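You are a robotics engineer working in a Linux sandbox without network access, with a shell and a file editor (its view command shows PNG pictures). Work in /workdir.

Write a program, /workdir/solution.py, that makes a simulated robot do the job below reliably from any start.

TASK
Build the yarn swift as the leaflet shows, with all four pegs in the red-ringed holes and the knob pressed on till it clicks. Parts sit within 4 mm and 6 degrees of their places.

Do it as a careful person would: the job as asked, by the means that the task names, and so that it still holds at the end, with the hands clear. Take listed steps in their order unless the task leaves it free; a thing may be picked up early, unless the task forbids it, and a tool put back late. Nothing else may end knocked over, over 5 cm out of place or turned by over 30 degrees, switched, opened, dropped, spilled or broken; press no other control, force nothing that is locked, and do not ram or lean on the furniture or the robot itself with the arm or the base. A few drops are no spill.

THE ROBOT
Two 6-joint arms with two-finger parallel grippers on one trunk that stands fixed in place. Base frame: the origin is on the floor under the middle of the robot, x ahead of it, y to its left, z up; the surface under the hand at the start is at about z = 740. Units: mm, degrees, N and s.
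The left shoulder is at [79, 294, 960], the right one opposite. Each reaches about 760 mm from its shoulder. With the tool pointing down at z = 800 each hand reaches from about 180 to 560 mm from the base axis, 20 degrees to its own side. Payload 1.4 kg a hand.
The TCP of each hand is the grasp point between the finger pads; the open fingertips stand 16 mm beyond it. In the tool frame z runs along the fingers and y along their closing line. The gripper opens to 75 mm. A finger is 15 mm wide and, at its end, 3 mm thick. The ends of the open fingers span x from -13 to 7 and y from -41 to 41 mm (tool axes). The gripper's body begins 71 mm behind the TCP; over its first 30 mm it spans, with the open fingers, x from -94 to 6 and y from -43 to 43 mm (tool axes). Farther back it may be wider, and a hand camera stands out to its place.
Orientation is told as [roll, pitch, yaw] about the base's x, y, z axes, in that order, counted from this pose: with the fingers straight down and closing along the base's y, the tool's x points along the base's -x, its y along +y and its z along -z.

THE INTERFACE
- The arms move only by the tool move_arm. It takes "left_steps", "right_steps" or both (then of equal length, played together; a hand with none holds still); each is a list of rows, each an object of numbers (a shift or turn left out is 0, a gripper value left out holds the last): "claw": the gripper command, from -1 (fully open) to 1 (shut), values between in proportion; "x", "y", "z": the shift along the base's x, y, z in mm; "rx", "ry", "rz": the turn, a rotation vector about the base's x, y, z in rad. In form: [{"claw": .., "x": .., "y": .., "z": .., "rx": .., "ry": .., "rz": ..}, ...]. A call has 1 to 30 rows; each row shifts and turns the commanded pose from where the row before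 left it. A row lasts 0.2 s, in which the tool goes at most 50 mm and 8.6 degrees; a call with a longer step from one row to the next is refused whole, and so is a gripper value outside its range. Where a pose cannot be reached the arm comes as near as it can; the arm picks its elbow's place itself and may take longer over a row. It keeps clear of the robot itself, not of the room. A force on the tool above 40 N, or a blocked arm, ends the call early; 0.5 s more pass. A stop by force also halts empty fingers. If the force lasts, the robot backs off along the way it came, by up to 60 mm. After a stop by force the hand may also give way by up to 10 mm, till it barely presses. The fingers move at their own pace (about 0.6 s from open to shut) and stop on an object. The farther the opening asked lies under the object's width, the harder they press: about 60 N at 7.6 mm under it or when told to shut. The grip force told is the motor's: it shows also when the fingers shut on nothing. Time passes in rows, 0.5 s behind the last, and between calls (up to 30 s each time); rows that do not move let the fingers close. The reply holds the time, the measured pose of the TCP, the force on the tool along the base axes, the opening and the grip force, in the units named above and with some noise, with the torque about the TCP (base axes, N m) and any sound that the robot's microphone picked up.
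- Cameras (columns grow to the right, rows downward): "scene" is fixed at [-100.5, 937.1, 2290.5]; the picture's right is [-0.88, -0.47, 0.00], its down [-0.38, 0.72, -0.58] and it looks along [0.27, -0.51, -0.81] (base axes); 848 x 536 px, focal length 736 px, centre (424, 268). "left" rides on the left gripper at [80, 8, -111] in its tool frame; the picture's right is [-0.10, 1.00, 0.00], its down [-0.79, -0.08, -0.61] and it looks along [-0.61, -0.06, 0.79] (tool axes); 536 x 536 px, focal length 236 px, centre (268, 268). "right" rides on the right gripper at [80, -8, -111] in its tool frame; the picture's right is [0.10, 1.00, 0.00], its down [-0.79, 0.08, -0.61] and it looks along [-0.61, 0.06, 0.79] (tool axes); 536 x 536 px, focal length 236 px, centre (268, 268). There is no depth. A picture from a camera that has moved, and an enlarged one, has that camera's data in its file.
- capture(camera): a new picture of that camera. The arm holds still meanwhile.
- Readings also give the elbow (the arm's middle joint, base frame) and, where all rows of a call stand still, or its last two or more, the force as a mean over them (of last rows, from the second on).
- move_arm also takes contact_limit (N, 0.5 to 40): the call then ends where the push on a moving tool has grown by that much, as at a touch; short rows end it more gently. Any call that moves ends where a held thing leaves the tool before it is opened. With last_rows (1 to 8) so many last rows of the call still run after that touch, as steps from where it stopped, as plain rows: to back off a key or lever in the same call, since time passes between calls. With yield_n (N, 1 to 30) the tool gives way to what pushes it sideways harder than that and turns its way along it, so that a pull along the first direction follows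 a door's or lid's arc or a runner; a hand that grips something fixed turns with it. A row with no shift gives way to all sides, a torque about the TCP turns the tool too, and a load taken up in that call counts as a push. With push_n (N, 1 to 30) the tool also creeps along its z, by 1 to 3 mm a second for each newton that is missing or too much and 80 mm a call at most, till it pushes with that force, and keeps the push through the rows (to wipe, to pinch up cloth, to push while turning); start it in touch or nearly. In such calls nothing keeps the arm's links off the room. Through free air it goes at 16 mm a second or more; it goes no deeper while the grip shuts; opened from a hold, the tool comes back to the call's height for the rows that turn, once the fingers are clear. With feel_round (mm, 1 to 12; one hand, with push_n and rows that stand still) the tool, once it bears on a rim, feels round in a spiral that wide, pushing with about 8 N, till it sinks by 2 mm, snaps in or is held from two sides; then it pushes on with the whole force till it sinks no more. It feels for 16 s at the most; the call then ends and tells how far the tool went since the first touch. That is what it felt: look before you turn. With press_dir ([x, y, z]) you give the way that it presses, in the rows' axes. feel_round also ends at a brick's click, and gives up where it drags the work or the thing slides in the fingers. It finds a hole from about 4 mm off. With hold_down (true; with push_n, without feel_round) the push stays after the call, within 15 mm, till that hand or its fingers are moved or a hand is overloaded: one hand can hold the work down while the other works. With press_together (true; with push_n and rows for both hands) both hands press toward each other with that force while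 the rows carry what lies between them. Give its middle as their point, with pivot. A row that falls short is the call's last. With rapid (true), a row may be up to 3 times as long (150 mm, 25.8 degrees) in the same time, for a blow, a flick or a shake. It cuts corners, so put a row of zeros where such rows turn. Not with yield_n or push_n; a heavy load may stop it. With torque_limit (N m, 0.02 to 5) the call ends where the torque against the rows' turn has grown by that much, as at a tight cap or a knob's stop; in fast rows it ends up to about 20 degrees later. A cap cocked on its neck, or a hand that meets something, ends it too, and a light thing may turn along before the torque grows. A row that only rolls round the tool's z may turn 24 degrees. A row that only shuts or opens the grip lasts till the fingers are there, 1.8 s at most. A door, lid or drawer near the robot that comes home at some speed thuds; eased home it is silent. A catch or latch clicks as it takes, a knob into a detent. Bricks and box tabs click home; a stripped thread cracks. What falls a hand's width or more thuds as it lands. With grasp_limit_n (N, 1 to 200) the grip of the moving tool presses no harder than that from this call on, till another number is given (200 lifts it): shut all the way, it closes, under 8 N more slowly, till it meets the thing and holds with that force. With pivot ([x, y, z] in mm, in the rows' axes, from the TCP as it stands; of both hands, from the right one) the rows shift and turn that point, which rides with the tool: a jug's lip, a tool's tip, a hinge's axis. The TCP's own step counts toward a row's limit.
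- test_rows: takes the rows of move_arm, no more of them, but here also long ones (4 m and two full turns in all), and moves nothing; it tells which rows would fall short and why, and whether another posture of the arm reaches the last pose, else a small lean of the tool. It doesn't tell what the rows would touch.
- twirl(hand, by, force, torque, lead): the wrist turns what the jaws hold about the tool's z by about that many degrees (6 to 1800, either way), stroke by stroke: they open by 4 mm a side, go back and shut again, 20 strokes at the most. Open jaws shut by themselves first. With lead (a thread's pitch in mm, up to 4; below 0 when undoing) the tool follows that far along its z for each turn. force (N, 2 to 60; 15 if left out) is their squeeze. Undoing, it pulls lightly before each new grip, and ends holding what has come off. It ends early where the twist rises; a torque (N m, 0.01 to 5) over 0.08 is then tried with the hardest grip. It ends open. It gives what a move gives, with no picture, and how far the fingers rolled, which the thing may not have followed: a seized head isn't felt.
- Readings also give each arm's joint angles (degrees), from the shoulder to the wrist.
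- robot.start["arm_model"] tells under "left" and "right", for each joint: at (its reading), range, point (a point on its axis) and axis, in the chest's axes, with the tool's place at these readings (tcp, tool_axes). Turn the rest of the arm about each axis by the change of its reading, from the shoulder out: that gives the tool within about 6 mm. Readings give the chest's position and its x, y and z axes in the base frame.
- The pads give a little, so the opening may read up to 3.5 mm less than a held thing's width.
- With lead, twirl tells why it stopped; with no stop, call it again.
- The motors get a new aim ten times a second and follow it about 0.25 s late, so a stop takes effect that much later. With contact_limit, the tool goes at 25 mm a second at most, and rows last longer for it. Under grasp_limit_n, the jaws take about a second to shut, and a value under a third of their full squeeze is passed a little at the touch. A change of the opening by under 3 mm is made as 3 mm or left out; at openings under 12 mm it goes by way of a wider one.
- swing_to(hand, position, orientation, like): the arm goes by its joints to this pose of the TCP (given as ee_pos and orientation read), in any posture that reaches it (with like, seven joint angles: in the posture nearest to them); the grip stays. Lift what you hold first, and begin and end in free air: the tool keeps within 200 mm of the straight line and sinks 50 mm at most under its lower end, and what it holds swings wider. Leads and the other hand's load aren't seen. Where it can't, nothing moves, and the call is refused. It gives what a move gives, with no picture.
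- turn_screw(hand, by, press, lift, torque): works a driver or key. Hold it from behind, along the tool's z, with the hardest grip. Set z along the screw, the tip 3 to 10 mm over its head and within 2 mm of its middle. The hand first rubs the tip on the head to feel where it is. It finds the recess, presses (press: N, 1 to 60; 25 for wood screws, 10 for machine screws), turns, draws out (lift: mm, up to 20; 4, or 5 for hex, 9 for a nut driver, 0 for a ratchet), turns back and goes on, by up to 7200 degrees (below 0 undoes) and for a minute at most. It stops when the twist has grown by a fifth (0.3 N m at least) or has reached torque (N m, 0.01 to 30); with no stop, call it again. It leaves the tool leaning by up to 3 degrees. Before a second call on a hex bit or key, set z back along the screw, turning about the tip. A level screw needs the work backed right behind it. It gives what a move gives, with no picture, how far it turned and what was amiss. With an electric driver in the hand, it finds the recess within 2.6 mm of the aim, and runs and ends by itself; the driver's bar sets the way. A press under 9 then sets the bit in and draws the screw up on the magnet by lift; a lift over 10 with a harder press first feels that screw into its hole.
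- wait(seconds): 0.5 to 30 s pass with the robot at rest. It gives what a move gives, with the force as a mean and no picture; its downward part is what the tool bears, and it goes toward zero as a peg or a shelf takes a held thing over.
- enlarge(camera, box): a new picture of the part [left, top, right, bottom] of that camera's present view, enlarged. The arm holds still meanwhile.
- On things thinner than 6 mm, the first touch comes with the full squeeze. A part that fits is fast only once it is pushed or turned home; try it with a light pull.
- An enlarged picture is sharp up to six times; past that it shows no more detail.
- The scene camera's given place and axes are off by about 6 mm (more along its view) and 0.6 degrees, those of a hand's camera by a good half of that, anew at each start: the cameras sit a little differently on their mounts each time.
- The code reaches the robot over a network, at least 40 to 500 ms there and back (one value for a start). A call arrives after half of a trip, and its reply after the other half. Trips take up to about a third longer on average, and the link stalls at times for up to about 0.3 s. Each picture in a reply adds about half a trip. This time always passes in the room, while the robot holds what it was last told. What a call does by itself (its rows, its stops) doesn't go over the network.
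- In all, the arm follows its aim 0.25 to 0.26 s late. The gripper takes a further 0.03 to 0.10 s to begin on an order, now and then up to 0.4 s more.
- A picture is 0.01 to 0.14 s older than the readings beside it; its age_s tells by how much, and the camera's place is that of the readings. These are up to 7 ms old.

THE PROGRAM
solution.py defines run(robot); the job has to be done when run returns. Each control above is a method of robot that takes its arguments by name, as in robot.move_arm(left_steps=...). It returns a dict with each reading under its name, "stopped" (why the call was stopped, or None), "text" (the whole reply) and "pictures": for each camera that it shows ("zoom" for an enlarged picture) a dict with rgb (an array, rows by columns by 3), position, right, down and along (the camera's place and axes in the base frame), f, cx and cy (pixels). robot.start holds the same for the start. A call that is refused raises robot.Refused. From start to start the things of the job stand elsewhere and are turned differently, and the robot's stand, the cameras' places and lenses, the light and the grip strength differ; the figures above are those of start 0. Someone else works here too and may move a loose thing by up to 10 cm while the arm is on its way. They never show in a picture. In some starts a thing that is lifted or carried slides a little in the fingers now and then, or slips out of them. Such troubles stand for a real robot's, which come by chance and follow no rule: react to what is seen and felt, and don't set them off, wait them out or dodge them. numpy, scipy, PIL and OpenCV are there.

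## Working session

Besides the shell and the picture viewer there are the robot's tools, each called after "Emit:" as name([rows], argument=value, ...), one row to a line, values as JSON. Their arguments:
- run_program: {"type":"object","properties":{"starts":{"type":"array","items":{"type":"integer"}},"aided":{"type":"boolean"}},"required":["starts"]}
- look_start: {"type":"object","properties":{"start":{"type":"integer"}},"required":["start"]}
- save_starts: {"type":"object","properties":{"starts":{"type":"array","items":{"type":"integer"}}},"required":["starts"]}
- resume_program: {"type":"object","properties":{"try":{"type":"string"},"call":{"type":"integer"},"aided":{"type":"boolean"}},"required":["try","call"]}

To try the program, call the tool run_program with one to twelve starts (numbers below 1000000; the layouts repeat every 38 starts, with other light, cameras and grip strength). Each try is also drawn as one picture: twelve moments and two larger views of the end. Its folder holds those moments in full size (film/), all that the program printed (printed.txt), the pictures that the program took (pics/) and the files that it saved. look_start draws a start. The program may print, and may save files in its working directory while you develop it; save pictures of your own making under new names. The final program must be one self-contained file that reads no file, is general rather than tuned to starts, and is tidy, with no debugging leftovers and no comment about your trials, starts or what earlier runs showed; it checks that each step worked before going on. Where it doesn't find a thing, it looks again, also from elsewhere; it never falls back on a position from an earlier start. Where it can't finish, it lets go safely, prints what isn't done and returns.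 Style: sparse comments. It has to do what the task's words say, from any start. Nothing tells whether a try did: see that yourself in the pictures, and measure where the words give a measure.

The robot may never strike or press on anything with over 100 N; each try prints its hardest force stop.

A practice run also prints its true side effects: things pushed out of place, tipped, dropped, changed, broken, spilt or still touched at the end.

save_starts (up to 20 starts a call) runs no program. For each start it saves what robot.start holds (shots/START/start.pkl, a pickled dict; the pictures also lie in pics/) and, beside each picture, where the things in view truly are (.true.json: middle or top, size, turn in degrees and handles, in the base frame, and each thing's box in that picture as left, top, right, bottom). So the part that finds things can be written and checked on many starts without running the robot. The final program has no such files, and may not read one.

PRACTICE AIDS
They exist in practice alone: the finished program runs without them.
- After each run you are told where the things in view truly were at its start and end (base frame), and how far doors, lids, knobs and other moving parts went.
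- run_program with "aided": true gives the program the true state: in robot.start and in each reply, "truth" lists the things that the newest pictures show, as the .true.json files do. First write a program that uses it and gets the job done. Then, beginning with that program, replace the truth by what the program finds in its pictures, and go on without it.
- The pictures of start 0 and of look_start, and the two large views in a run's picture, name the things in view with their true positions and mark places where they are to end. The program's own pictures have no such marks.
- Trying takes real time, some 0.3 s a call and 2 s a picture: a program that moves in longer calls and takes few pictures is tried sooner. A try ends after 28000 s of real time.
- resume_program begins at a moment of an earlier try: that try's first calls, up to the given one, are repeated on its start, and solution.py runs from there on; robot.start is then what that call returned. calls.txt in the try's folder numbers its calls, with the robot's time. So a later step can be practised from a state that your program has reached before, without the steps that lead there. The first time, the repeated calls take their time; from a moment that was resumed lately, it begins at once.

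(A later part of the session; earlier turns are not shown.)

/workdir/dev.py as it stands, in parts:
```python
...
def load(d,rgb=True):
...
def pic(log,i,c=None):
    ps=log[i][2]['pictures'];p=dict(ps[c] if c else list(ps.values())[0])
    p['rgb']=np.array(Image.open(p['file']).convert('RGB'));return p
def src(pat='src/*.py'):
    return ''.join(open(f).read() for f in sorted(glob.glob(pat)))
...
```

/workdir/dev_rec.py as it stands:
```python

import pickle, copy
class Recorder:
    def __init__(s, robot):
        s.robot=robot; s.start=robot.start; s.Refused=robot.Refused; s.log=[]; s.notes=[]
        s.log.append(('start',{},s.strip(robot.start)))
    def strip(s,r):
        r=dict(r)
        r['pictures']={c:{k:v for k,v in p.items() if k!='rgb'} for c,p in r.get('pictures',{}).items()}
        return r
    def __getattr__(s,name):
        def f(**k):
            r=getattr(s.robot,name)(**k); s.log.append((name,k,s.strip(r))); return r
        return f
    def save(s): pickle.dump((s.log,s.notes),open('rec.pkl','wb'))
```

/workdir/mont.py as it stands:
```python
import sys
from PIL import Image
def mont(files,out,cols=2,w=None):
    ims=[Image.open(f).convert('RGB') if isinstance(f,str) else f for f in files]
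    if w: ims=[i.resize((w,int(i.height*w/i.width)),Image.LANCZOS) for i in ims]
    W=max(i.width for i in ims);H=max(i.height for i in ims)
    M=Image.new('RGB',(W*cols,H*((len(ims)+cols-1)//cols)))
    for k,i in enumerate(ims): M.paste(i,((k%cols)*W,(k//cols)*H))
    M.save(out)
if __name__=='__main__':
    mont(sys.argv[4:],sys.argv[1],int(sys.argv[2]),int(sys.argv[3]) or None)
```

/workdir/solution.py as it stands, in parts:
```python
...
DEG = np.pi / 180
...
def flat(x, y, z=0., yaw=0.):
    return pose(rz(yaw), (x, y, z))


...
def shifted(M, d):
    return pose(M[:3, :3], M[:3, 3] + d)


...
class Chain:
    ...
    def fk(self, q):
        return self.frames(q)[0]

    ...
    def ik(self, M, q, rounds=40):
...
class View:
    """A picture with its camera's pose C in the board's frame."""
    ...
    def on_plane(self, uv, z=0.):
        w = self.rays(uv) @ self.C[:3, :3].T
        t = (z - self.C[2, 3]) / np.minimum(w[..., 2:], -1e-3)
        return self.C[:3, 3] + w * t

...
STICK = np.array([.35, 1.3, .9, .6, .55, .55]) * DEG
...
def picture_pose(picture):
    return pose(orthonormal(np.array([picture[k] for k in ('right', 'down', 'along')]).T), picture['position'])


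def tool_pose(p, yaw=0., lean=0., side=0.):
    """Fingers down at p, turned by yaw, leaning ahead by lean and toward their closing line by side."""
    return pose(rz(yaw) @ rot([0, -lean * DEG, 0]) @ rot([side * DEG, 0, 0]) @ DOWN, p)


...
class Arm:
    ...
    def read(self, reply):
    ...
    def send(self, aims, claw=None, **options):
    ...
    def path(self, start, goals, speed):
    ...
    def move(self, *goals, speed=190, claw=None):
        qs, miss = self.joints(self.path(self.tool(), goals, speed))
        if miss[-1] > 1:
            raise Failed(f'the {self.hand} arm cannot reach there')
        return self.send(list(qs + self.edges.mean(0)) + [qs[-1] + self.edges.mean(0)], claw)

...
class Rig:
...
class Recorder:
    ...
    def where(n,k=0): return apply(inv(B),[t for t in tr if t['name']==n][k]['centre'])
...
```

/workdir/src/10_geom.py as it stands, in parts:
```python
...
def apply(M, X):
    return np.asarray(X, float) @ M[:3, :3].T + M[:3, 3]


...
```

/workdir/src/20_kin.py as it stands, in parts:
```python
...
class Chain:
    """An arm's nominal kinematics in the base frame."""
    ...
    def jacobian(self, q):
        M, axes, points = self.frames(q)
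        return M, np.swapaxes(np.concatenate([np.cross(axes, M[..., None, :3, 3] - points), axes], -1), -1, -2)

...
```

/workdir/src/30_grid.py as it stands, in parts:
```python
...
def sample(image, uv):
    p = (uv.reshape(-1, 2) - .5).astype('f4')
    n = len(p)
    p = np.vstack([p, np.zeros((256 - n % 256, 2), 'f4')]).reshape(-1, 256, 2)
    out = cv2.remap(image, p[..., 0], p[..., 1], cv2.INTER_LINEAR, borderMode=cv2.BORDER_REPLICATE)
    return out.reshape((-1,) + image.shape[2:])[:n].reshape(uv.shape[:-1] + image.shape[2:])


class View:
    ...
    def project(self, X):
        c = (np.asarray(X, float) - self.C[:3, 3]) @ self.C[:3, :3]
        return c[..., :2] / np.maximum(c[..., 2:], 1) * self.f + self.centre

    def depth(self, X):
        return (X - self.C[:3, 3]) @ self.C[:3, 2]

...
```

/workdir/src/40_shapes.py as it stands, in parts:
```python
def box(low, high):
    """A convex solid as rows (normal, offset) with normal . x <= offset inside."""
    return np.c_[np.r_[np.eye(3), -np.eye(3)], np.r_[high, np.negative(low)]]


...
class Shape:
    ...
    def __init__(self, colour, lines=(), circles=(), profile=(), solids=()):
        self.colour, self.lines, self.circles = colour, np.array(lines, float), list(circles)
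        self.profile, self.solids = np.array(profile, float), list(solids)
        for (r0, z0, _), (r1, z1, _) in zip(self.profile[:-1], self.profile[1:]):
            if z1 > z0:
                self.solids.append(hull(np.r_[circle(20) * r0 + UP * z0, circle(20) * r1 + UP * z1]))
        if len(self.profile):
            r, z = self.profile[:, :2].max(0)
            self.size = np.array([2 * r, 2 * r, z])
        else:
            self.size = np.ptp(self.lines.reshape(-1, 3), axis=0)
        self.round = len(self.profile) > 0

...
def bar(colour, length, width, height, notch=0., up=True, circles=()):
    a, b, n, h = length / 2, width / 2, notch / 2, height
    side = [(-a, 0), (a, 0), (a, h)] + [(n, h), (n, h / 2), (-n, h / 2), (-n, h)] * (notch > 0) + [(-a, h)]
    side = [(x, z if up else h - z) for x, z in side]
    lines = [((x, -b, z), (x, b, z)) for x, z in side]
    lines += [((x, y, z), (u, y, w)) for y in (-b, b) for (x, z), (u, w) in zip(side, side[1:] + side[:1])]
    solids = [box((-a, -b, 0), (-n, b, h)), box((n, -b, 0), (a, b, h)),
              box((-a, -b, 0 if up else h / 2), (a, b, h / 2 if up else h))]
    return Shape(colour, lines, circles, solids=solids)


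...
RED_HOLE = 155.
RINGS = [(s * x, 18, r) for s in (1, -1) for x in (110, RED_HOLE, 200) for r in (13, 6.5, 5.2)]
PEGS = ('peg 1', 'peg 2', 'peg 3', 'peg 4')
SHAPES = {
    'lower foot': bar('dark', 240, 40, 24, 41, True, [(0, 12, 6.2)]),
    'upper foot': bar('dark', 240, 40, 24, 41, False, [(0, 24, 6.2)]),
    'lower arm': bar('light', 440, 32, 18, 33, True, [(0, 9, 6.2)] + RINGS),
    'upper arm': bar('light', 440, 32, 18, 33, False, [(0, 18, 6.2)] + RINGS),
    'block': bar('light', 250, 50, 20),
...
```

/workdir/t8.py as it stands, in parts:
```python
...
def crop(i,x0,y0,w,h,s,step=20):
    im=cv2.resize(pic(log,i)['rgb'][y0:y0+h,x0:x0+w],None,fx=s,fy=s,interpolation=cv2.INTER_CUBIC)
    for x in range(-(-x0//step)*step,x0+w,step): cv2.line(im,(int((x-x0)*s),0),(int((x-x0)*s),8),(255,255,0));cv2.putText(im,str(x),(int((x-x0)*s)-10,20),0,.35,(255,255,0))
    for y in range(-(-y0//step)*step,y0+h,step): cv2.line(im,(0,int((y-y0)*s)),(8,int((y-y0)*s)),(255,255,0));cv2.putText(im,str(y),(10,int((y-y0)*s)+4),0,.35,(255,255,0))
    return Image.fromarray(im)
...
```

View /workdir/pics/a.png

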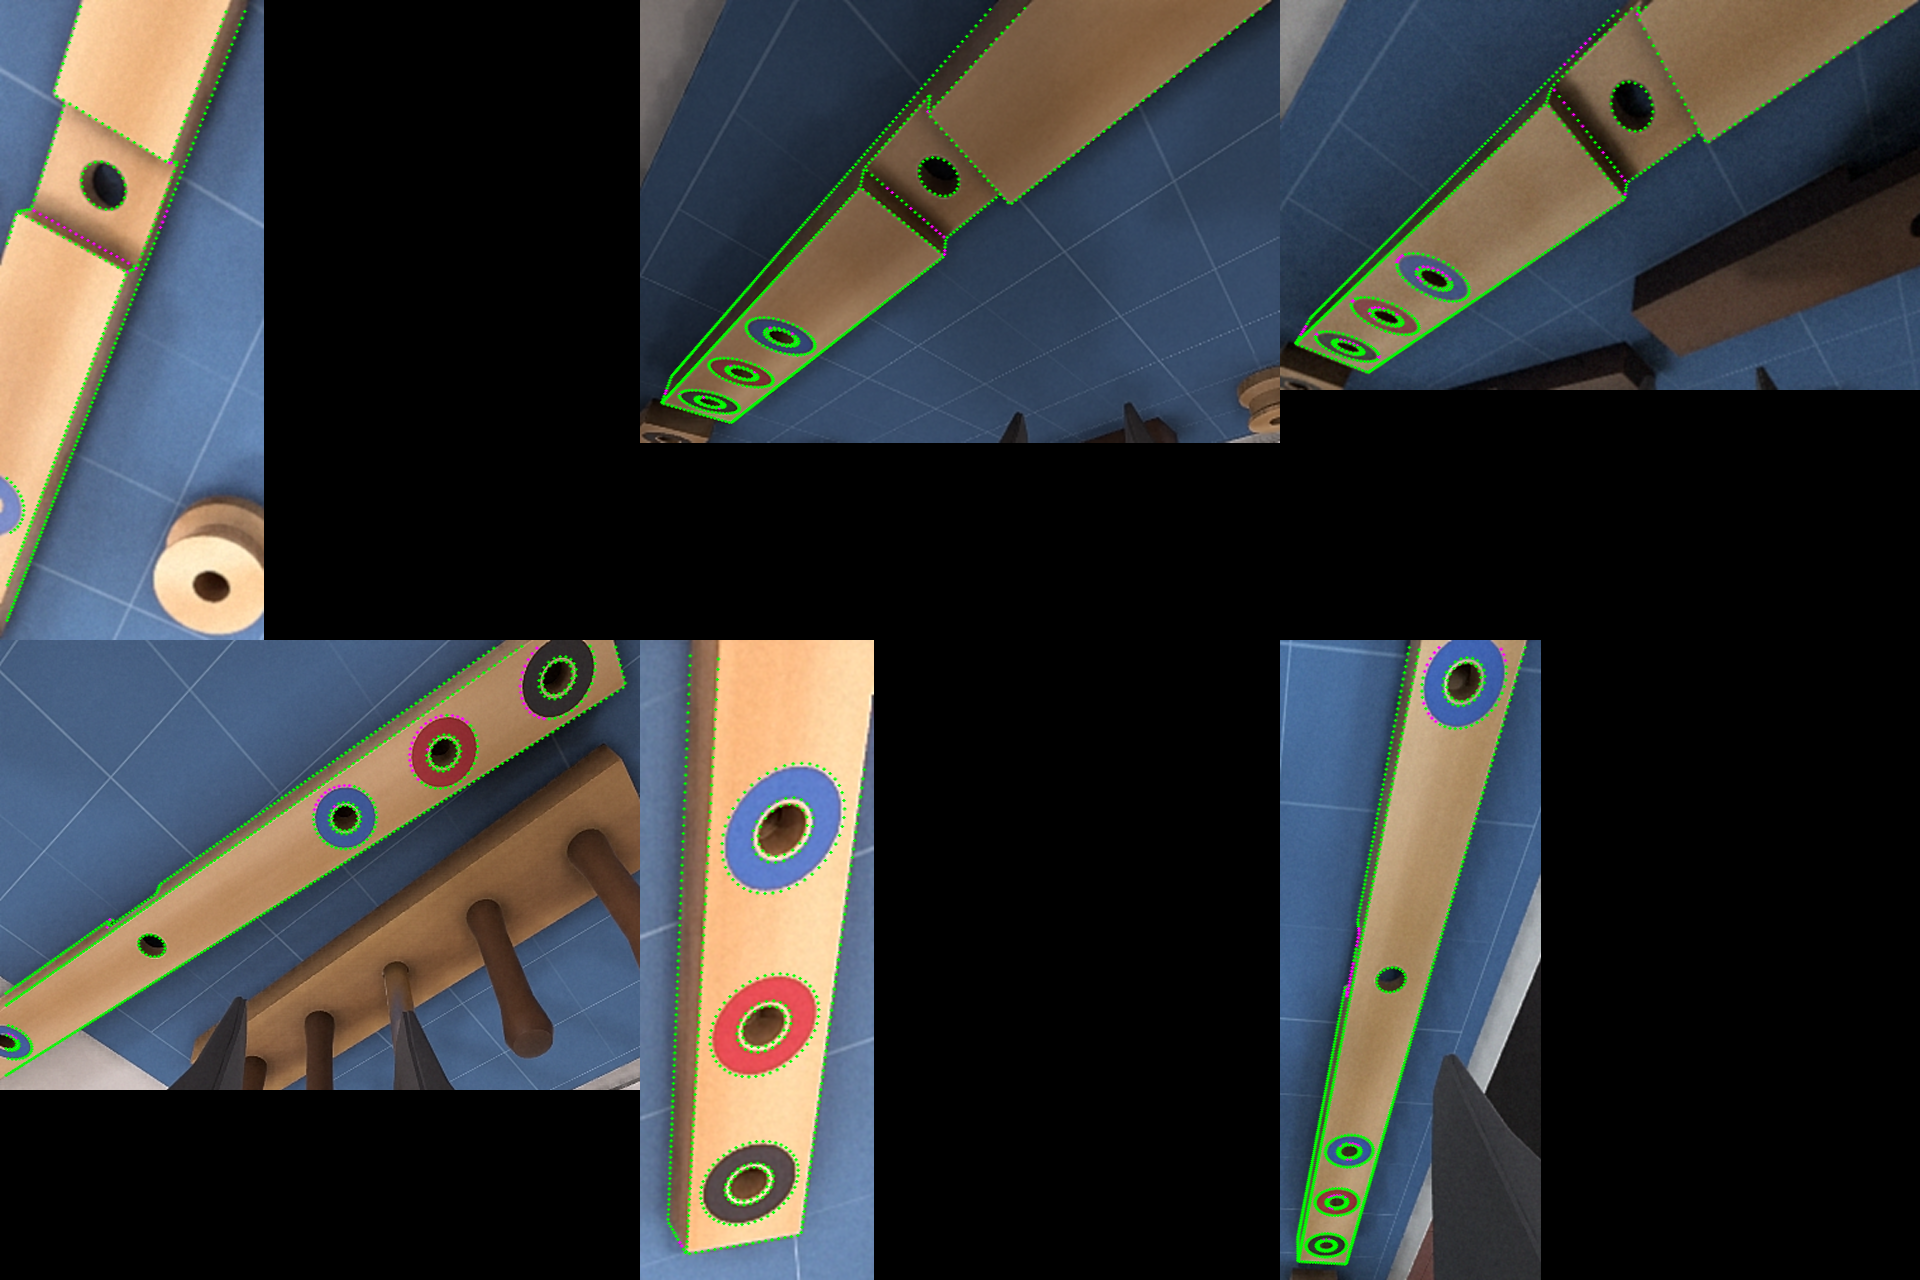

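```bash
cd /workdir && python - <<'E'
s=open('src/40_shapes.py').read()
s=s.replace("RINGS = [(s * x, 18, r) for s in (1, -1) for x in (110, RED_HOLE, 200) for r in (13, 6.5, 5.2)]","RINGS = [(s * x, z, r) for s in (1, -1) for x in (110, RED_HOLE, 200) for z, r in ((18.2, 12.3), (18.2, 6.4), (17.9, 4.9))]")
s=s.replace("[(0, 12, 6.2)]","[(0, 11.8, 6.3)]").replace("[(0, 24, 6.2)]","[(0, 23.9, 6.4)]").replace("[(0, 9, 6.2)]","[(0, 8.8, 6.4)]").replace("[(0, 18, 6.2)]","[(0, 17.9, 6.45)]")
s=s.replace("a, b, n, h = length / 2, width / 2, notch / 2, height\n    side = [(-a, 0), (a, 0), (a, h)] + [(n, h), (n, h / 2), (-n, h / 2), (-n, h)] * (notch > 0) + [(-a, h)]",
"a, b, n, h = length / 2 - .1, width / 2 - .1, notch / 2, height\n    low, mid, top = .2, h / 2 - .2, h - .2\n    side = [(-a, low), (a, low), (a, top)] + [(n, top), (n, mid), (-n, mid), (-n, top)] * (notch > 0) + [(-a, top)]")
s=s.replace("solids = [box((-a, -b, 0), (-n, b, h)), box((n, -b, 0), (a, b, h)),\n              box((-a, -b, 0 if up else h / 2), (a, b, h / 2 if up else h))]",
"solids = [box((-a, -b, low), (-n, b, top)), box((n, -b, low), (a, b, top)),\n              box((-a, -b, low if up else h - mid), (a, b, mid if up else top))]")
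s=s.replace("self.size = np.ptp(self.lines.reshape(-1, 3), axis=0)","self.size = np.round(np.ptp(self.lines.reshape(-1, 3), axis=0))")
open('src/40_shapes.py','w').write(s)
E
cat > build.sh <<'E'
#!/bin/bash
# build.sh [experiment file]
cd /workdir
if [ -n "$1" ]; then cat src/[0-8]*.py dev_rec.py $1 > solution.py; else cat src/*.py > solution.py; fi
python -c "import ast;ast.parse(open('solution.py').read())" && wc -l solution.py
E
chmod +x build.sh
cat > ex4.py <<'E'
def run(robot):
    robot=Recorder(robot)
    try: go(robot)
    finally: robot.save()
def go(robot):
    np.set_printoptions(precision=2,suppress=True,linewidth=170)
    B=flat(430,0,746,0);rig=Rig(robot,B);a=rig.arms['right'];rng=np.random.default_rng(1)
    a.move(tool_pose([-40,-60,150],20));q0=a.q.copy()
    sg=np.array([1,1,-1,1,1,1.])
    def rec(tag): robot.notes.append((tag,a.aim.copy(),a.q.copy()))
    for tag,n,back,mask in (('A',2,1.,[1]*6),('B',5,1.,[1]*6),('C',2,.6,[0,0,0,1,1,0]),('C1',1,.6,[0,0,0,1,1,0]),('C4',4,.6,[0,0,0,1,1,0])):
        mask=np.array(mask,bool)
        for k in range(10):
            t=q0+rng.uniform(-.4,.4,6)*DEG
            lo=np.where(mask,t-sg*(STICK+back*DEG),a.q);hi=np.where(mask,t+sg*STICK,a.q)
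            if k==0 or mask.all(): rest=a.q.copy()
            lo=np.where(mask,lo,rest);hi=np.where(mask,hi,rest)
            a.send([lo,lo]+[lo+(hi-lo)*(i+1)/n for i in range(n)]+[hi]);rec(tag)
    for step in (.08,.2,.35):
        for k in range(8):
            t=a.aim+np.array([1,0,0,1,1,1])*step*DEG*1;a.send([t,t]);rec(f'D{step}')
    a.send([q0,q0]);M=a.chain.fk(q0)
    for k in range(8):
        d=np.r_[rng.uniform(-1,1,2),0]
        a.send([a.chain.ik(shifted(M,d+[0,0,z]),q0)[0] for z in (20,30,30,25,20,15,10,6,3,1,0,0)]);rec('E')
    for k in range(20):
        t=a.aim+np.array([0,1,0,0,0,0])*.1*DEG;a.send([t,t]);rec('F')
E
./build.sh ex4.py
```

```text
710 solution.py
```

Emit:
run_program(starts=[1,2])

```text
start 1: the program ran to its end; ended at 181 s after 104 calls; force stops 0; side effects: none; picture: runs/010_start1/film.png
truly, at the start (base frame, mm): lower swift foot middle [533.0, 19.0, 758.0], turned -112.0 degrees; upper swift foot middle [382.0, 385.0, 758.0], turned -86.0 degrees; swift spindle middle [451.0, -280.0, 795.0], turned -90.0 degrees; swift riser middle [379.0, 173.0, 761.0], turned -113.0 degrees; bearing ring middle [248.0, 249.0, 750.0], turned 99.0 degrees; lower swift arm middle [301.0, 268.0, 755.0], turned -90.0 degrees; upper swift arm middle [287.0, -297.0, 755.0], turned 80.0 degrees; swift peg middle [451.0, -180.0, 805.0], turned -90.0 degrees; swift peg middle [451.0, -230.0, 805.0], turned -90.0 degrees; swift peg middle [451.0, -330.0, 805.0], turned -90.0 degrees; swift peg middle [451.0, -380.0, 805.0], turned -90.0 degrees; swift knob middle [487.0, 188.0, 757.0], turned 97.0 degrees; peg block middle [451.0, -280.0, 756.0], turned -90.0 degrees; blue project board middle [431.0, 30.0, 743.0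], turned -90.0 degrees
truly, at the end (base frame, mm): lower swift foot middle [533.0, 19.0, 758.0], turned -112.0 degrees; upper swift foot middle [382.0, 385.0, 758.0], turned -86.0 degrees; swift spindle middle [451.0, -280.0, 795.0], turned -90.0 degrees; swift riser middle [379.0, 173.0, 761.0], turned -113.0 degrees; bearing ring middle [248.0, 249.0, 750.0], turned 99.0 degrees; lower swift arm middle [301.0, 268.0, 755.0], turned -90.0 degrees; upper swift arm middle [287.0, -297.0, 755.0], turned 80.0 degrees; swift peg middle [451.0, -180.0, 805.0], turned -90.0 degrees; swift peg middle [451.0, -230.0, 805.0], turned -90.0 degrees; swift peg middle [451.0, -330.0, 805.0], turned -90.0 degrees; swift peg middle [451.0, -380.0, 805.0], turned -90.0 degrees; swift knob middle [487.0, 188.0, 757.0], turned 97.0 degrees; blue project board middle [431.0, 30.0, 743.0], turned -90.0 degrees; peg block middle [451.0, -280.0, 756.0], turned -90.0 degrees; swift leaflet middle [766.0, 55.0, 873.0], turned -88.0 degrees

start 2: the program ran to its end; ended at 184 s after 104 calls; force stops 0; side effects: none; picture: runs/010_start2/film.png
truly, at the start (base frame, mm): lower swift foot middle [430.0, -147.0, 758.0], turned -167.0 degrees; upper swift foot middle [491.0, 58.0, 758.0], turned 89.0 degrees; swift spindle middle [398.0, -351.0, 795.0], turned -90.0 degrees; swift riser middle [477.0, 259.0, 761.0], turned 90.0 degrees; bearing ring middle [481.0, 402.0, 750.0], turned -178.0 degrees; lower swift arm middle [249.0, 197.0, 755.0], turned -90.0 degrees; upper swift arm middle [249.0, -279.0, 755.0], turned -90.0 degrees; swift peg middle [399.0, -251.0, 805.0], turned -90.0 degrees; swift peg middle [399.0, -301.0, 805.0], turned -90.0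 degrees; swift peg middle [398.0, -401.0, 805.0], turned -90.0 degrees; swift peg middle [398.0, -451.0, 805.0], turned -90.0 degrees; swift knob middle [341.0, -65.0, 757.0], turned -141.0 degrees; peg block middle [398.0, -351.0, 756.0], turned -90.0 degrees; blue project board middle [379.0, -41.0, 743.0], turned -90.0 degrees
truly, at the end (base frame, mm): lower swift foot middle [430.0, -147.0, 758.0], turned -167.0 degrees; upper swift foot middle [491.0, 58.0, 758.0], turned 89.0 degrees; swift spindle middle [398.0, -351.0, 795.0], turned -90.0 degrees; swift riser middle [477.0, 259.0, 761.0], turned 90.0 degrees; bearing ring middle [481.0, 402.0, 750.0], turned -178.0 degrees; lower swift arm middle [249.0, 197.0, 755.0], turned -90.0 degrees; upper swift arm middle [249.0, -279.0, 755.0], turned -90.0 degrees; swift peg middle [399.0, -251.0, 805.0], turned -90.0 degrees; swift peg middle [399.0, -301.0, 805.0], turned -90.0 degrees; swift peg middle [398.0, -401.0, 805.0], turned -90.0 degrees; swift peg middle [398.0, -451.0, 805.0], turned -90.0 degrees; swift knob middle [341.0, -65.0, 757.0], turned -141.0 degrees; blue project board middle [379.0, -41.0, 743.0], turned -90.0 degrees; peg block middle [398.0, -351.0, 756.0], turned -90.0 degrees; swift leaflet middle [709.0, 51.0, 873.0], turned -86.0 degrees
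```

```bash
cd /workdir && cat > t16.py <<'E'
from dev import *
exec(src())
for s in (1,2):
    log,N=load(f'runs/010_start{s}');ch=Chain(log[0][2],'right')
    for tag in dict.fromkeys(n[0] for n in N):
        A=np.array([n[1] for n in N if n[0]==tag]);Q=np.array([n[2] for n in N if n[0]==tag]);r=(A-Q)/DEG
        d=ch.fk(A)[:,:3,3]-ch.fk(Q)[:,:3,3]
        if tag[0] in 'ABCE': print(s,tag,'lag',r[1:].mean(0),'sd',r[1:].std(0),'mm sd',d[1:].std(0))
        elif tag[0]=='D': print(s,tag,[(np.diff(Q[:,j])/DEG).round(2).tolist() for j in (0,3,4)])
        else: print(s,tag,(np.diff(Q[:,1])/DEG).round(2).tolist(),r[:,1].round(2).tolist())
    print(ch.jacobian(Q[0])[1][:3]*DEG, Q[0]/DEG)
E
python t16.py
```

```text
1 A lag [ 0.47  1.25 -0.94  0.44  0.66  0.62] sd [0.09 0.18 0.25 0.18 0.1  0.08] mm sd [0.36 0.73 0.7 ]
1 B lag [ 0.51  1.15 -0.82  0.32  0.62  0.53] sd [0.05 0.16 0.26 0.16 0.06 0.13] mm sd [0.61 0.32 0.45]
1 C lag [0.16 0.03 0.19 0.2  0.62 0.01] sd [0.03 0.02 0.14 0.19 0.11 0.02] mm sd [0.78 0.4  0.49]
1 C1 lag [ 0.09 -0.    0.32  0.11  0.56 -0.01] sd [0.02 0.02 0.09 0.14 0.09 0.01] mm sd [0.69 0.39 0.34]
1 C4 lag [0.1  0.01 0.07 0.27 0.71 0.03] sd [0.05 0.01 0.04 0.16 0.14 0.04] mm sd [0.62 0.39 0.16]
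1 D0.08 [[0.09, -0.03, 0.05, 0.11, 0.0, 0.05, 0.04], [-0.02, -0.01, -0.0, 0.25, 0.0, 0.05, -0.07], [0.52, -0.03, -0.01, 0.2, 0.0, 0.02, -0.01]]
1 D0.2 [[0.04, 0.38, 0.11, 0.14, 0.35, 0.19, 0.02], [0.09, 0.43, 0.17, 0.33, 0.18, 0.19, 0.11], [0.18, 0.51, 0.03, 0.22, 0.18, 0.19, 0.08]]
1 D0.35 [[0.49, 0.18, 0.27, 0.2, 0.03, 0.01, 0.0], [0.11, 0.41, 0.32, 0.15, 0.0, 0.01, 0.02], [0.69, 0.4, 0.1, 0.12, 0.01, -0.0, -0.01]]
1 E lag [ 1.42 -0.1   1.46 -0.01  0.95  0.99] sd [0.05 0.09 0.21 0.13 0.03 0.08] mm sd [0.41 0.42 1.23]
1 F [0.0, 0.01, 0.0, 0.0, -0.01, 0.05, 0.02, 0.0, -0.04, 0.06, 0.0, -0.01, 0.05, -0.01, 0.01, 0.4, 0.01, -0.0, 0.01] [0.02, 0.12, 0.2, 0.3, 0.4, 0.51, 0.56, 0.64, 0.74, 0.89, 0.92, 1.02, 1.13, 1.18, 1.3, 1.39, 1.09, 1.18, 1.28, 1.37]
[[-4.16 -0.75 -3.66 -3.55  1.58 -0.25]
 [ 5.95 -0.48 -2.36 -2.29 -2.43  0.73]
 [ 0.   -6.91 -3.87  0.53 -0.27  0.03]] [32.84 41.25 64.21 71.63 88.42 14.11]
2 A lag [ 2.75  4.46 -5.57  1.82  0.56  1.9 ] sd [0.06 0.14 0.24 0.22 0.1  0.08] mm sd [0.66 0.52 0.7 ]
2 B lag [ 2.81  4.64 -5.88  2.02  0.53  1.86] sd [0.13 0.15 0.17 0.13 0.09 0.12] mm sd [0.45 0.75 0.64]
2 C lag [ 2.42  1.5  -3.24  1.35  0.45  0.97] sd [0.03 0.06 0.14 0.17 0.12 0.08] mm sd [0.64 0.4  0.29]
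2 C1 lag [ 2.58  1.25 -2.86  1.11  0.38  1.25] sd [0.07 0.09 0.15 0.17 0.1  0.04] mm sd [0.71 0.43 0.19]
2 C4 lag [ 2.6   1.24 -2.5   1.21  0.29  1.26] sd [0.06 0.06 0.05 0.14 0.14 0.07] mm sd [0.52 0.37 0.19]
2 D0.08 [[0.02, 0.16, -0.03, 0.03, 0.05, -0.03, 0.02], [0.02, 0.59, -0.02, 0.08, -0.0, -0.05, -0.03], [-0.01, 0.47, -0.02, 0.12, -0.01, 0.01, 0.03]]
2 D0.2 [[0.12, 0.54, 0.02, -0.0, 0.4, 0.06, 0.53], [0.01, 0.09, 0.41, 0.02, 0.1, 0.24, 0.11], [0.09, 0.43, 0.06, 0.0, 0.49, 0.02, 0.28]]
2 D0.35 [[0.4, 0.32, 0.31, 0.48, 0.43, 0.19, 0.39], [0.32, 0.22, 0.22, 0.57, 0.26, 0.48, 0.09], [0.32, 0.29, 0.37, 0.42, 0.51, 0.23, 0.36]]
2 E lag [ 2.59  3.81 -3.39  0.32 -0.3   0.83] sd [0.04 0.1  0.23 0.13 0.03 0.08] mm sd [0.68 0.34 1.14]
2 F [0.01, 0.05, 0.04, 0.02, -0.02, -0.0, 0.01, 0.32, 0.03, 0.05, 0.02, -0.02, 0.01, 0.62, 0.04, -0.04, 0.05, 0.01, 0.0] [3.92, 4.02, 4.07, 4.13, 4.21, 4.33, 4.44, 4.52, 4.31, 4.38, 4.43, 4.52, 4.63, 4.72, 4.2, 4.26, 4.4, 4.45, 4.54, 4.64]
[[-3.44 -0.68 -4.04 -3.66  1.44 -0.23]
 [ 5.69 -0.39 -2.31 -2.09 -2.52  0.73]
 [ 0.   -6.3  -3.79  0.59 -0.17  0.01]] [29.71 32.92 76.48 68.38 89.92 12.2 ]
```

```bash
cd /workdir && cat > t17.py <<'E'
from dev import *
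import collections
for s in (1,2):
    log,N=load(f'runs/010_start{s}')
    print(log[0][2]['left_ee_pos'],log[0][2]['right_ee_pos'])
    print(log[1][2]['text'][:900]); print(len(log[1][1]['right_steps']))
    for i,(n,a,r) in enumerate(log[1:],1):
        t=r['text'];ex=[l for l in t.split('\n') if not re.match(r'(time|left_|right_|chest)',l)]
        ex=' '.join(ex)
        if len(ex)>60: print(i,ex[:300])
E
python t17.py | head -80
```

```text
[265.1, 69.6, 969.2] [337.3, -203.6, 968.4]
time: 2.1
left_ee_pos: [265.2, 69.7, 969.2]
left_orientation: [0.0, -0.7, -0.5]
left_contact_force: [0.1, 0.5, -0.1]
left_wrist_torque: [0.01, 0.03, 0.0]
left_opening: 74.9
left_gripper_force: 0.0
left_joint angles: [43.0, 14.3, 0.0, 90.7, 74.4, 90.4, 42.5]
left_elbow: [122.1, 241.9, 1216.1]
right_ee_pos: [391.1, -59.0, 903.8]
right_orientation: [1.0, -1.3, 19.1]
right_contact_force: [-6.0, -3.8, -2.1]
right_wrist_torque: [0.03, -0.04, -0.05]
right_opening: 74.9
right_gripper_force: 0.0
right_joint angles: [34.2, 41.1, 0.0, 65.8, 71.5, 89.4, 15.1]
right_elbow: [219.9, -191.0, 1159.0]
right joints allow a turn about the tool's z of: [100.0, -30.0]
chest position: [0.2, -0.2, 959.9]
chest axes: [[1.0, 0.0, 0.0], [0.0, 1.0, 0.0], [0.0, 0.0, 1.0]]
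7
1 right joints allow a turn about the tool's z of: [100.0, -30.0]
2 right joints allow a turn about the tool's z of: [100.0, -30.0]
3 right joints allow a turn about the tool's z of: [100.0, -20.0]
4 right joints allow a turn about the tool's z of: [100.0, -30.0]
5 right joints allow a turn about the tool's z of: [100.0, -30.0]
6 right joints allow a turn about the tool's z of: [100.0, -20.0]
7 right joints allow a turn about the tool's z of: [100.0, -30.0]
8 right joints allow a turn about the tool's z of: [100.0, -30.0]
9 right joints allow a turn about the tool's z of: [100.0, -30.0]
10 right joints allow a turn about the tool's z of: [100.0, -30.0]
11 right joints allow a turn about the tool's z of: [100.0, -30.0]
12 right joints allow a turn about the tool's z of: [100.0, -30.0]
13 right joints allow a turn about the tool's z of: [100.0, -30.0]
14 right joints allow a turn about the tool's z of: [100.0, -20.0]
15 right joints allow a turn about the tool's z of: [100.0, -20.0]
16 right joints allow a turn about the tool's z of: [100.0, -20.0]
17 right joints allow a turn about the tool's z of: [100.0, -30.0]
18 right joints allow a turn about the tool's z of: [100.0, -30.0]
19 right joints allow a turn about the tool's z of: [100.0, -20.0]
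20 right joints allow a turn about the tool's z of: [100.0, -20.0]
21 right joints allow a turn about the tool's z of: [100.0, -30.0]
22 right joints allow a turn about the tool's z of: [100.0, -30.0]
23 right joints allow a turn about the tool's z of: [100.0, -30.0]
24 right joints allow a turn about the tool's z of: [100.0, -30.0]
25 right joints allow a turn about the tool's z of: [100.0, -30.0]
26 right joints allow a turn about the tool's z of: [100.0, -30.0]
27 right joints allow a turn about the tool's z of: [100.0, -30.0]
28 right joints allow a turn about the tool's z of: [100.0, -30.0]
29 right joints allow a turn about the tool's z of: [100.0, -30.0]
30 right joints allow a turn about the tool's z of: [100.0, -30.0]
31 right joints allow a turn about the tool's z of: [100.0, -30.0]
32 right joints allow a turn about the tool's z of: [100.0, -30.0]
33 right joints allow a turn about the tool's z of: [100.0, -30.0]
34 right joints allow a turn about the tool's z of: [100.0, -30.0]
35 right joints allow a turn about the tool's z of: [100.0, -30.0]
36 right joints allow a turn about the tool's z of: [100.0, -30.0]
37 right joints allow a turn about the tool's z of: [100.0, -30.0]
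38 right joints allow a turn about the tool's z of: [100.0, -30.0]
39 right joints allow a turn about the tool's z of: [100.0, -30.0]
40 right joints allow a turn about the tool's z of: [100.0, -30.0]
41 right joints allow a turn about the tool's z of: [100.0, -30.0]
42 right joints allow a turn about the tool's z of: [100.0, -30.0]
43 right joints allow a turn about the tool's z of: [100.0, -30.0]
44 right joints allow a turn about the tool's z of: [100.0, -30.0]
45 right joints allow a turn about the tool's z of: [100.0, -40.0]
46 right joints allow a turn about the tool's z of: [100.0, -40.0]
47 right joints allow a turn about the tool's z of: [100.0, -40.0]
48 right joints allow a turn about the tool's z of: [100.0, -40.0]
49 right joints allow a turn about the tool's z of: [100.0, -40.0]
50 right joints allow a turn about the tool's z of: [100.0, -40.0]
51 right joints allow a turn about the tool's z of: [100.0, -40.0]
52 right joints allow a turn about the tool's z of: [100.0, -40.0]
53 right joints allow a turn about the tool's z of: [100.0, -30.0]
54 right joints allow a turn about the tool's z of: [100.0, -30.0]
55 right joints allow a turn about the tool's z of: [100.0, -30.0]
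56 right joints allow a turn about the tool's z of: [100.0, -30.0]
57 right joints allow a turn about the tool's z of: [100.0, -30.0]
58 right joints allow a turn about the tool's z of: [100.0, -30.0]
```

```bash
cd /workdir && cat > t17.py <<'E'
from dev import *
exec(src())
for s in (1,2):
    log,N=load(f'runs/010_start{s}');ch=Chain(log[0][2],'right')
    print(log[0][2]['left_ee_pos'],log[0][2]['right_ee_pos'])
    p=np.array(log[0][2]['right_ee_pos'])
    for i,(n,a,r) in enumerate(log[1:],1):
        p=p+np.sum([[w['x'],w['y'],w['z']] for w in a['right_steps']],0)
        ex=' '.join(l for l in r['text'].split('\n') if not re.match(r'(time|left_|right_|chest|right joints)',l))
        if i<5 or ex or i%12==0: print(i,r['time'],p,r['right_ee_pos'],r['right_contact_force'],r['stopped'],ex[:200])
E
python t17.py | head -50
```

```text
[265.1, 69.6, 969.2] [337.3, -203.6, 968.4]
1 2.1 [391.32 -59.02 900.31] [391.1, -59.0, 903.8] [-6.0, -3.8, -2.1] None 
2 4.2 [389.78 -57.78 897.48] [390.6, -59.7, 902.2] [-5.4, -4.1, -1.5] None 
3 6.0 [391.   -55.9  898.64] [390.7, -59.1, 903.5] [-4.8, -4.2, -1.2] None 
4 7.8 [391.18 -57.6  897.64] [391.5, -60.5, 902.6] [-5.5, -5.1, -2.0] None 
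12 22.8 [391.11 -60.09 900.9 ] [391.3, -62.5, 905.1] [-5.7, -4.9, -1.8] None 
24 50.3 [391.64 -60.83 905.78] [393.4, -58.8, 906.1] [-1.3, -1.3, -0.5] None 
36 70.9 [395.44 -60.66 907.01] [396.4, -58.8, 908.6] [2.7, 1.2, 1.1] None 
48 94.3 [397.31 -59.39 908.29] [397.6, -57.4, 908.8] [-2.0, -0.5, -0.3] None 
60 111.8 [389.71 -58.35 909.01] [394.0, -58.6, 909.3] [2.1, 2.2, 1.5] None 
72 126.2 [370.28 -53.7  910.92] [375.4, -55.2, 910.3] [3.1, 0.8, 0.3] None 
84 156.7 [390.94 -58.1  903.79] [401.3, -62.0, 909.5] [2.1, 0.7, 1.7] None 
96 171.2 [389.9  -58.81 895.64] [399.2, -62.6, 903.6] [-2.2, -0.5, 0.3] None 
[269.7, 24.4, 969.2] [342.1, -375.2, 968.9]
1 2.9 [391.36 -59.02 900.23] [386.7, -81.1, 907.1] [-5.6, -4.4, -0.7] None right hand out of reach, approached as far as the arm can: row 11 (row 11: the arm would meet the other arm; short by 22.0 mm and 1.0 degrees)
2 4.7 [385.71 -79.74 901.17] [381.7, -103.7, 908.9] [-4.7, -3.4, -2.5] None 
3 6.5 [386.98 -78.   902.23] [384.7, -100.9, 908.8] [-4.9, -4.1, -0.3] None 
4 8.3 [387.07 -79.59 901.29] [384.9, -101.4, 908.4] [-5.4, -3.7, -0.7] None 
12 23.5 [386.84 -82.12 904.41] [385.4, -105.4, 910.7] [-4.9, -3.7, -1.3] None 
24 50.9 [ 377.28 -108.24  912.1 ] [377.9, -125.1, 909.1] [4.6, 2.4, -0.1] None 
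36 72.2 [ 373.79 -129.41  909.14] [373.5, -146.7, 905.3] [5.0, 2.1, 2.0] None 
48 95.8 [ 369.69 -149.74  906.78] [370.0, -167.0, 904.4] [3.6, 1.8, 0.0] None 
60 113.4 [ 362.89 -148.38  908.13] [363.0, -169.5, 905.2] [2.7, 0.9, 0.7] None 
72 128.2 [ 346.48 -143.89  911.64] [347.9, -163.4, 908.7] [3.4, 1.9, 0.2] None 
84 159.1 [386.53 -80.19 907.02] [386.5, -102.7, 917.0] [1.8, -0.1, 1.4] None 
96 173.7 [385.52 -80.82 899.21] [385.3, -102.4, 910.4] [0.6, -0.5, 2.5] None 
```

```bash
cd /workdir && cat > t17.py <<'E'
from dev import *
exec(src())
for s in (1,2):
    log,N=load(f'runs/010_start{s}');ch=Chain(log[0][2],'right')
    for tag in ('A','B','C','C1','C4'):
      A=np.array([n[1] for n in N if n[0]==tag])/DEG;Q=np.array([n[2] for n in N if n[0]==tag])/DEG
      for j in ((1,2,3,4) if tag=='B' else (3,4) if tag in('C','C4') else ()):
        o=np.argsort(A[:,j]);print(s,tag,j,(A[o,j]%10).round(2),'\n      ',(Q[o,j]%10).round(2))
E
python t17.py
```

```text
1 B 1 [1.99 2.03 2.08 2.12 2.18 2.32 2.49 2.49 2.49 2.69] 
       [0.82 1.04 1.21 1.11 1.1  1.08 1.23 1.15 1.16 1.46]
1 B 2 [4.74 4.84 4.84 4.85 5.01 5.05 5.06 5.18 5.18 5.2 ] 
       [5.49 5.18 5.8  5.32 6.11 6.01 6.03 6.31 6.12 5.91]
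1 B 3 [1.76 1.78 1.82 1.89 1.95 2.03 2.09 2.33 2.34 2.53] 
       [1.61 1.22 1.5  1.54 1.67 1.72 2.09 1.9  1.84 2.12]
1 B 4 [9.65 9.74 9.74 9.83 9.97 0.05 0.06 0.07 0.15 0.2 ] 
       [9.08 9.08 9.19 9.23 9.3  9.33 9.47 9.4  9.6  9.49]
1 C 3 [2.01 2.01 2.05 2.05 2.15 2.15 2.37 2.37 2.43 2.44] 
       [1.88 2.02 1.89 1.75 1.75 2.13 1.83 2.08 2.51 2.11]
1 C 4 [9.63 9.7  9.78 9.84 9.85 9.89 9.95 0.01 0.04 0.31] 
       [8.88 9.28 9.1  9.21 9.37 9.29 9.2  9.39 9.49 9.58]
1 C4 3 [1.78 1.85 2.07 2.24 2.28 2.36 2.4  2.46 2.47 2.53] 
       [1.14 1.64 1.71 1.83 2.02 2.23 2.34 2.24 2.24 2.19]
1 C4 4 [9.55 9.58 9.58 9.74 9.78 9.87 9.9  0.02 0.13 0.16] 
       [9.18 8.69 8.92 9.18 9.1  9.17 9.04 9.3  9.41 9.41]
2 B 1 [7.58 7.62 7.67 7.71 7.77 7.91 8.08 8.08 8.08 8.28] 
       [3.41 3.2  3.2  2.98 3.03 3.3  3.52 3.12 3.46 3.63]
2 B 2 [1.31 1.4  1.41 1.42 1.57 1.62 1.63 1.75 1.75 1.76] 
       [7.13 7.11 7.55 7.41 7.68 6.82 7.61 7.51 7.5  7.44]
2 B 3 [ 9.42  9.43  9.47  9.55  9.61  9.69  9.75  9.99 10.    0.19] 
       [7.33 7.29 7.49 7.61 7.56 7.79 7.73 8.28 7.74 8.42]
2 B 4 [9.9  9.99 9.99 0.08 0.22 0.31 0.32 0.32 0.4  0.45] 
       [9.32 9.35 9.49 9.72 9.78 9.79 9.69 9.72 9.89 9.9 ]
2 C 3 [9.66 9.67 9.7  9.71 9.81 9.81 0.02 0.03 0.09 0.09] 
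       [8.32 8.44 8.22 8.19 8.18 8.21 8.79 8.77 8.9  8.94]
2 C 4 [9.88 9.95 0.03 0.1  0.1  0.14 0.2  0.26 0.3  0.56] 
       [9.39 9.41 9.71 9.41 9.7  9.79 9.72 9.81 0.03 0.17]
2 C4 3 [9.43 9.51 9.72 9.89 9.94 0.02 0.06 0.11 0.12 0.19] 
       [8.46 8.43 8.57 8.85 8.77 8.77 8.62 8.77 8.78 9.08]
2 C4 4 [9.8  9.84 9.84 9.99 0.04 0.12 0.16 0.27 0.39 0.41] 
       [9.69 9.39 9.31 9.87 9.78 9.77 0.01 0.18 0.01 0.09]
```

```bash
cd /workdir
cat > t18.py <<'E'
from dev import *
exec(src())
st=pickle.load(open('shots/0/start.pkl','rb'));p=st['pictures']['scene'];v=View(p,picture_pose(p),'scene')
for z in (880,893,905): print(z,v.on_plane(np.array([[421,459],[532,503],[660,206],[577,176.]]),z)[:,:2].round().tolist())
print('leaflet low',v.on_plane(np.array([[276,284],[367,183.],[219,254]]),740).round().tolist(),'top',v.on_plane(np.array([[206,191],[316,91.]]),1005).round().tolist())
print('table',v.on_plane(np.array([[53,400],[343,73.],[551,149],[322,535]]),740).round().tolist())
print(st['arm_model']['left'])
E
python t18.py; python - <<'E'
import sys;sys.path.insert(0,'/workdir')
from dev import *
import os;os.chdir('/workdir')
log,N=load('runs/009_start10')
mont([Image.fromarray(pic(log,i)['rgb']) for t,i,*_ in N if t in('wide',)][:3]+[Image.open('shots/%d/pics/000_scene.png'%k).crop((150,0,686,536)) for k in (3,7,11)],'pics/a.png',3)
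E
```

```text
880 [[156.0, 464.0], [-73.0, 442.0], [-65.0, -394.0], [155.0, -392.0]]
893 [[154.0, 468.0], [-73.0, 446.0], [-65.0, -382.0], [153.0, -380.0]]
905 [[152.0, 472.0], [-73.0, 450.0], [-65.0, -371.0], [151.0, -369.0]]
leaflet low [[725.0, 182.0, 740.0], [694.0, -223.0, 740.0], [911.0, 172.0, 740.0]] top [[875.0, 170.0, 1005.0], [836.0, -238.0, 1005.0]]
table [[993.0, 687.0, 740.0], [999.0, -592.0, 740.0], [286.0, -589.0, 740.0], [286.0, 655.0, 740.0]]
{'at': [16.72, 13.89, 0.0, 91.45, 74.21, 89.5, 16.46], 'range': [[-148.0, 173.0], [-88.0, 118.0], [0.0, 0.0], [2.0, 175.0], [-88.0, 88.0], [2.0, 178.0], [-118.0, 118.0]], 'point': [[60.0, 300.0, -40.9], [79.1, 294.2, 0.0], [79.1, 294.2, 0.0], [139.8, 276.0, 256.3], [381.3, 203.5, 249.3], [419.7, 192.0, 175.7], [382.1, 203.0, 140.1]], 'axis': [[0.0, 0.0, -1.0], [0.2876, 0.9577, 0.0], [0.0, 0.0, 0.0], [0.2876, 0.9577, 0.0], [0.2876, 0.9577, 0.0], [0.9577, -0.2876, 0.0079], [-0.005, 0.0107, 0.9999]], 'slides': [False, False, False, False, False, False, False], 'tcp': [338.7, 201.8, 8.8], 'tool_axes': [[-1.0, 0.0044, -0.0051], [0.0045, 0.9999, -0.0106], [0.005, -0.0107, -0.9999]]}
```

View /workdir/pics/a.png

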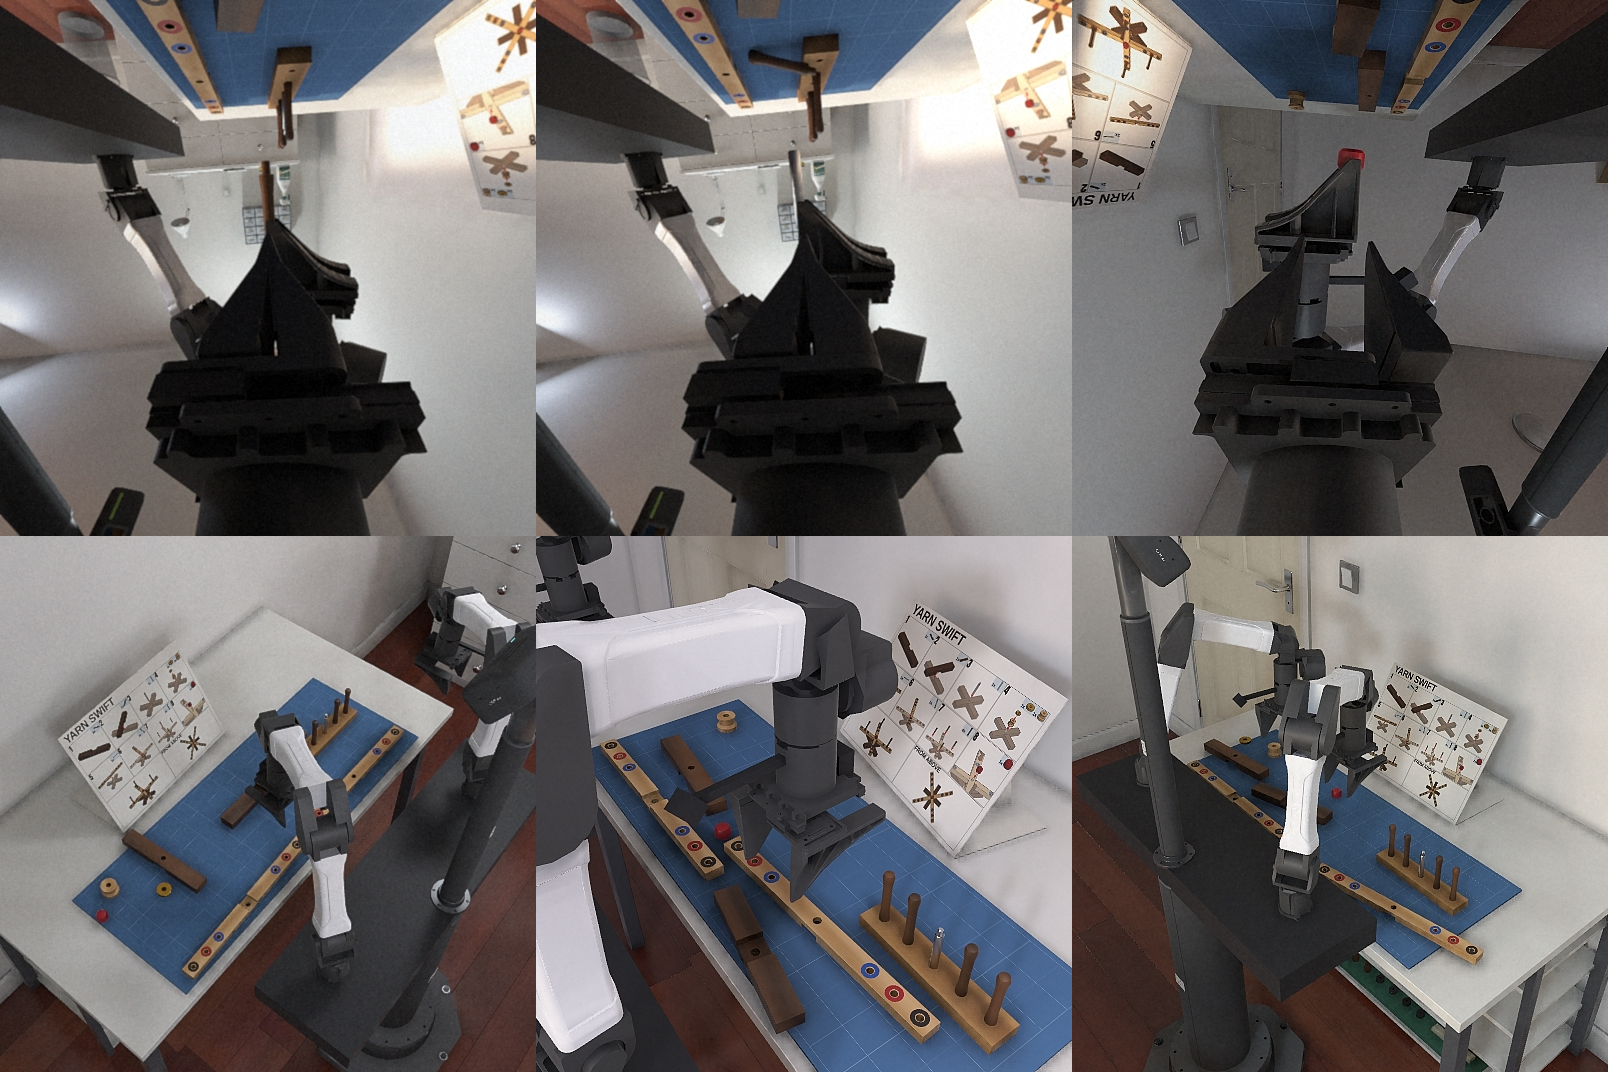

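```bash
cd /workdir && cat > t18.py <<'E'
from dev import *
exec(src())
import itertools
log,N=load('runs/009_start10');st=log[0][2]
b=[t for t in st['truth'] if 'board' in t['name']][0];B=flat(*b['centre'][:2],746,b['yaw']+90)
def wire(im,v,lo,hi,M=np.eye(4),col=(0,255,0)):
    c=np.array(list(itertools.product(*zip(lo,hi))),float)
    for i in range(8):
        for j in range(i):
            if bin(i^j).count('1')==1:
                P=apply(M,c[i]+(c[j]-c[i])*np.linspace(0,1,60)[:,None]);P=P[v.depth(P)>20]
                if len(P)>1: cv2.polylines(im,[np.round(v.project(P)*S).astype('i4')],False,col,1)
S=1.;ims=[]
for t,i,C,arms in [n for n in N if n[0]=='wide'][1:3]:
    v=View(pic(log,i),B@C,'x');im=cv2.convertScaleAbs(v.rgb,alpha=1.8);wire(im,v,(-80,-420,843),(150,420,893));ims.append(Image.fromarray(im))
for k in (0,3,11,14):
    p=pickle.load(open(f'shots/{k}/start.pkl','rb'))['pictures']['scene'];v=View(p,picture_pose(p),'s');im=cv2.convertScaleAbs(v.rgb,alpha=1.3);wire(im,v,(-80,-420,843),(150,420,893));ims.append(Image.fromarray(im[:,200:736]))
mont(ims,'pics/a.png',3)
# gripper from the side in tool coordinates
out=[]
for t,i,C,arms in [n for n in N if n[0]=='wide'][2:3]:
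    v=View(pic(log,i),C,'x');T=arms['left'][0];x,z=np.meshgrid(np.arange(-150,150,.5),np.arange(-280,40,.5))
    a=cv2.convertScaleAbs(sample(v.rgb,v.project(apply(T,np.stack([x,0*x,z],-1)))),alpha=2.5).copy();a[::100]=a[:,::100]=(0,160,0);Image.fromarray(a).save('pics/b.png')
E
python t18.py; python mont.py pics/m1.png 2 0 pics/b.png
```

```text
(no output)
```

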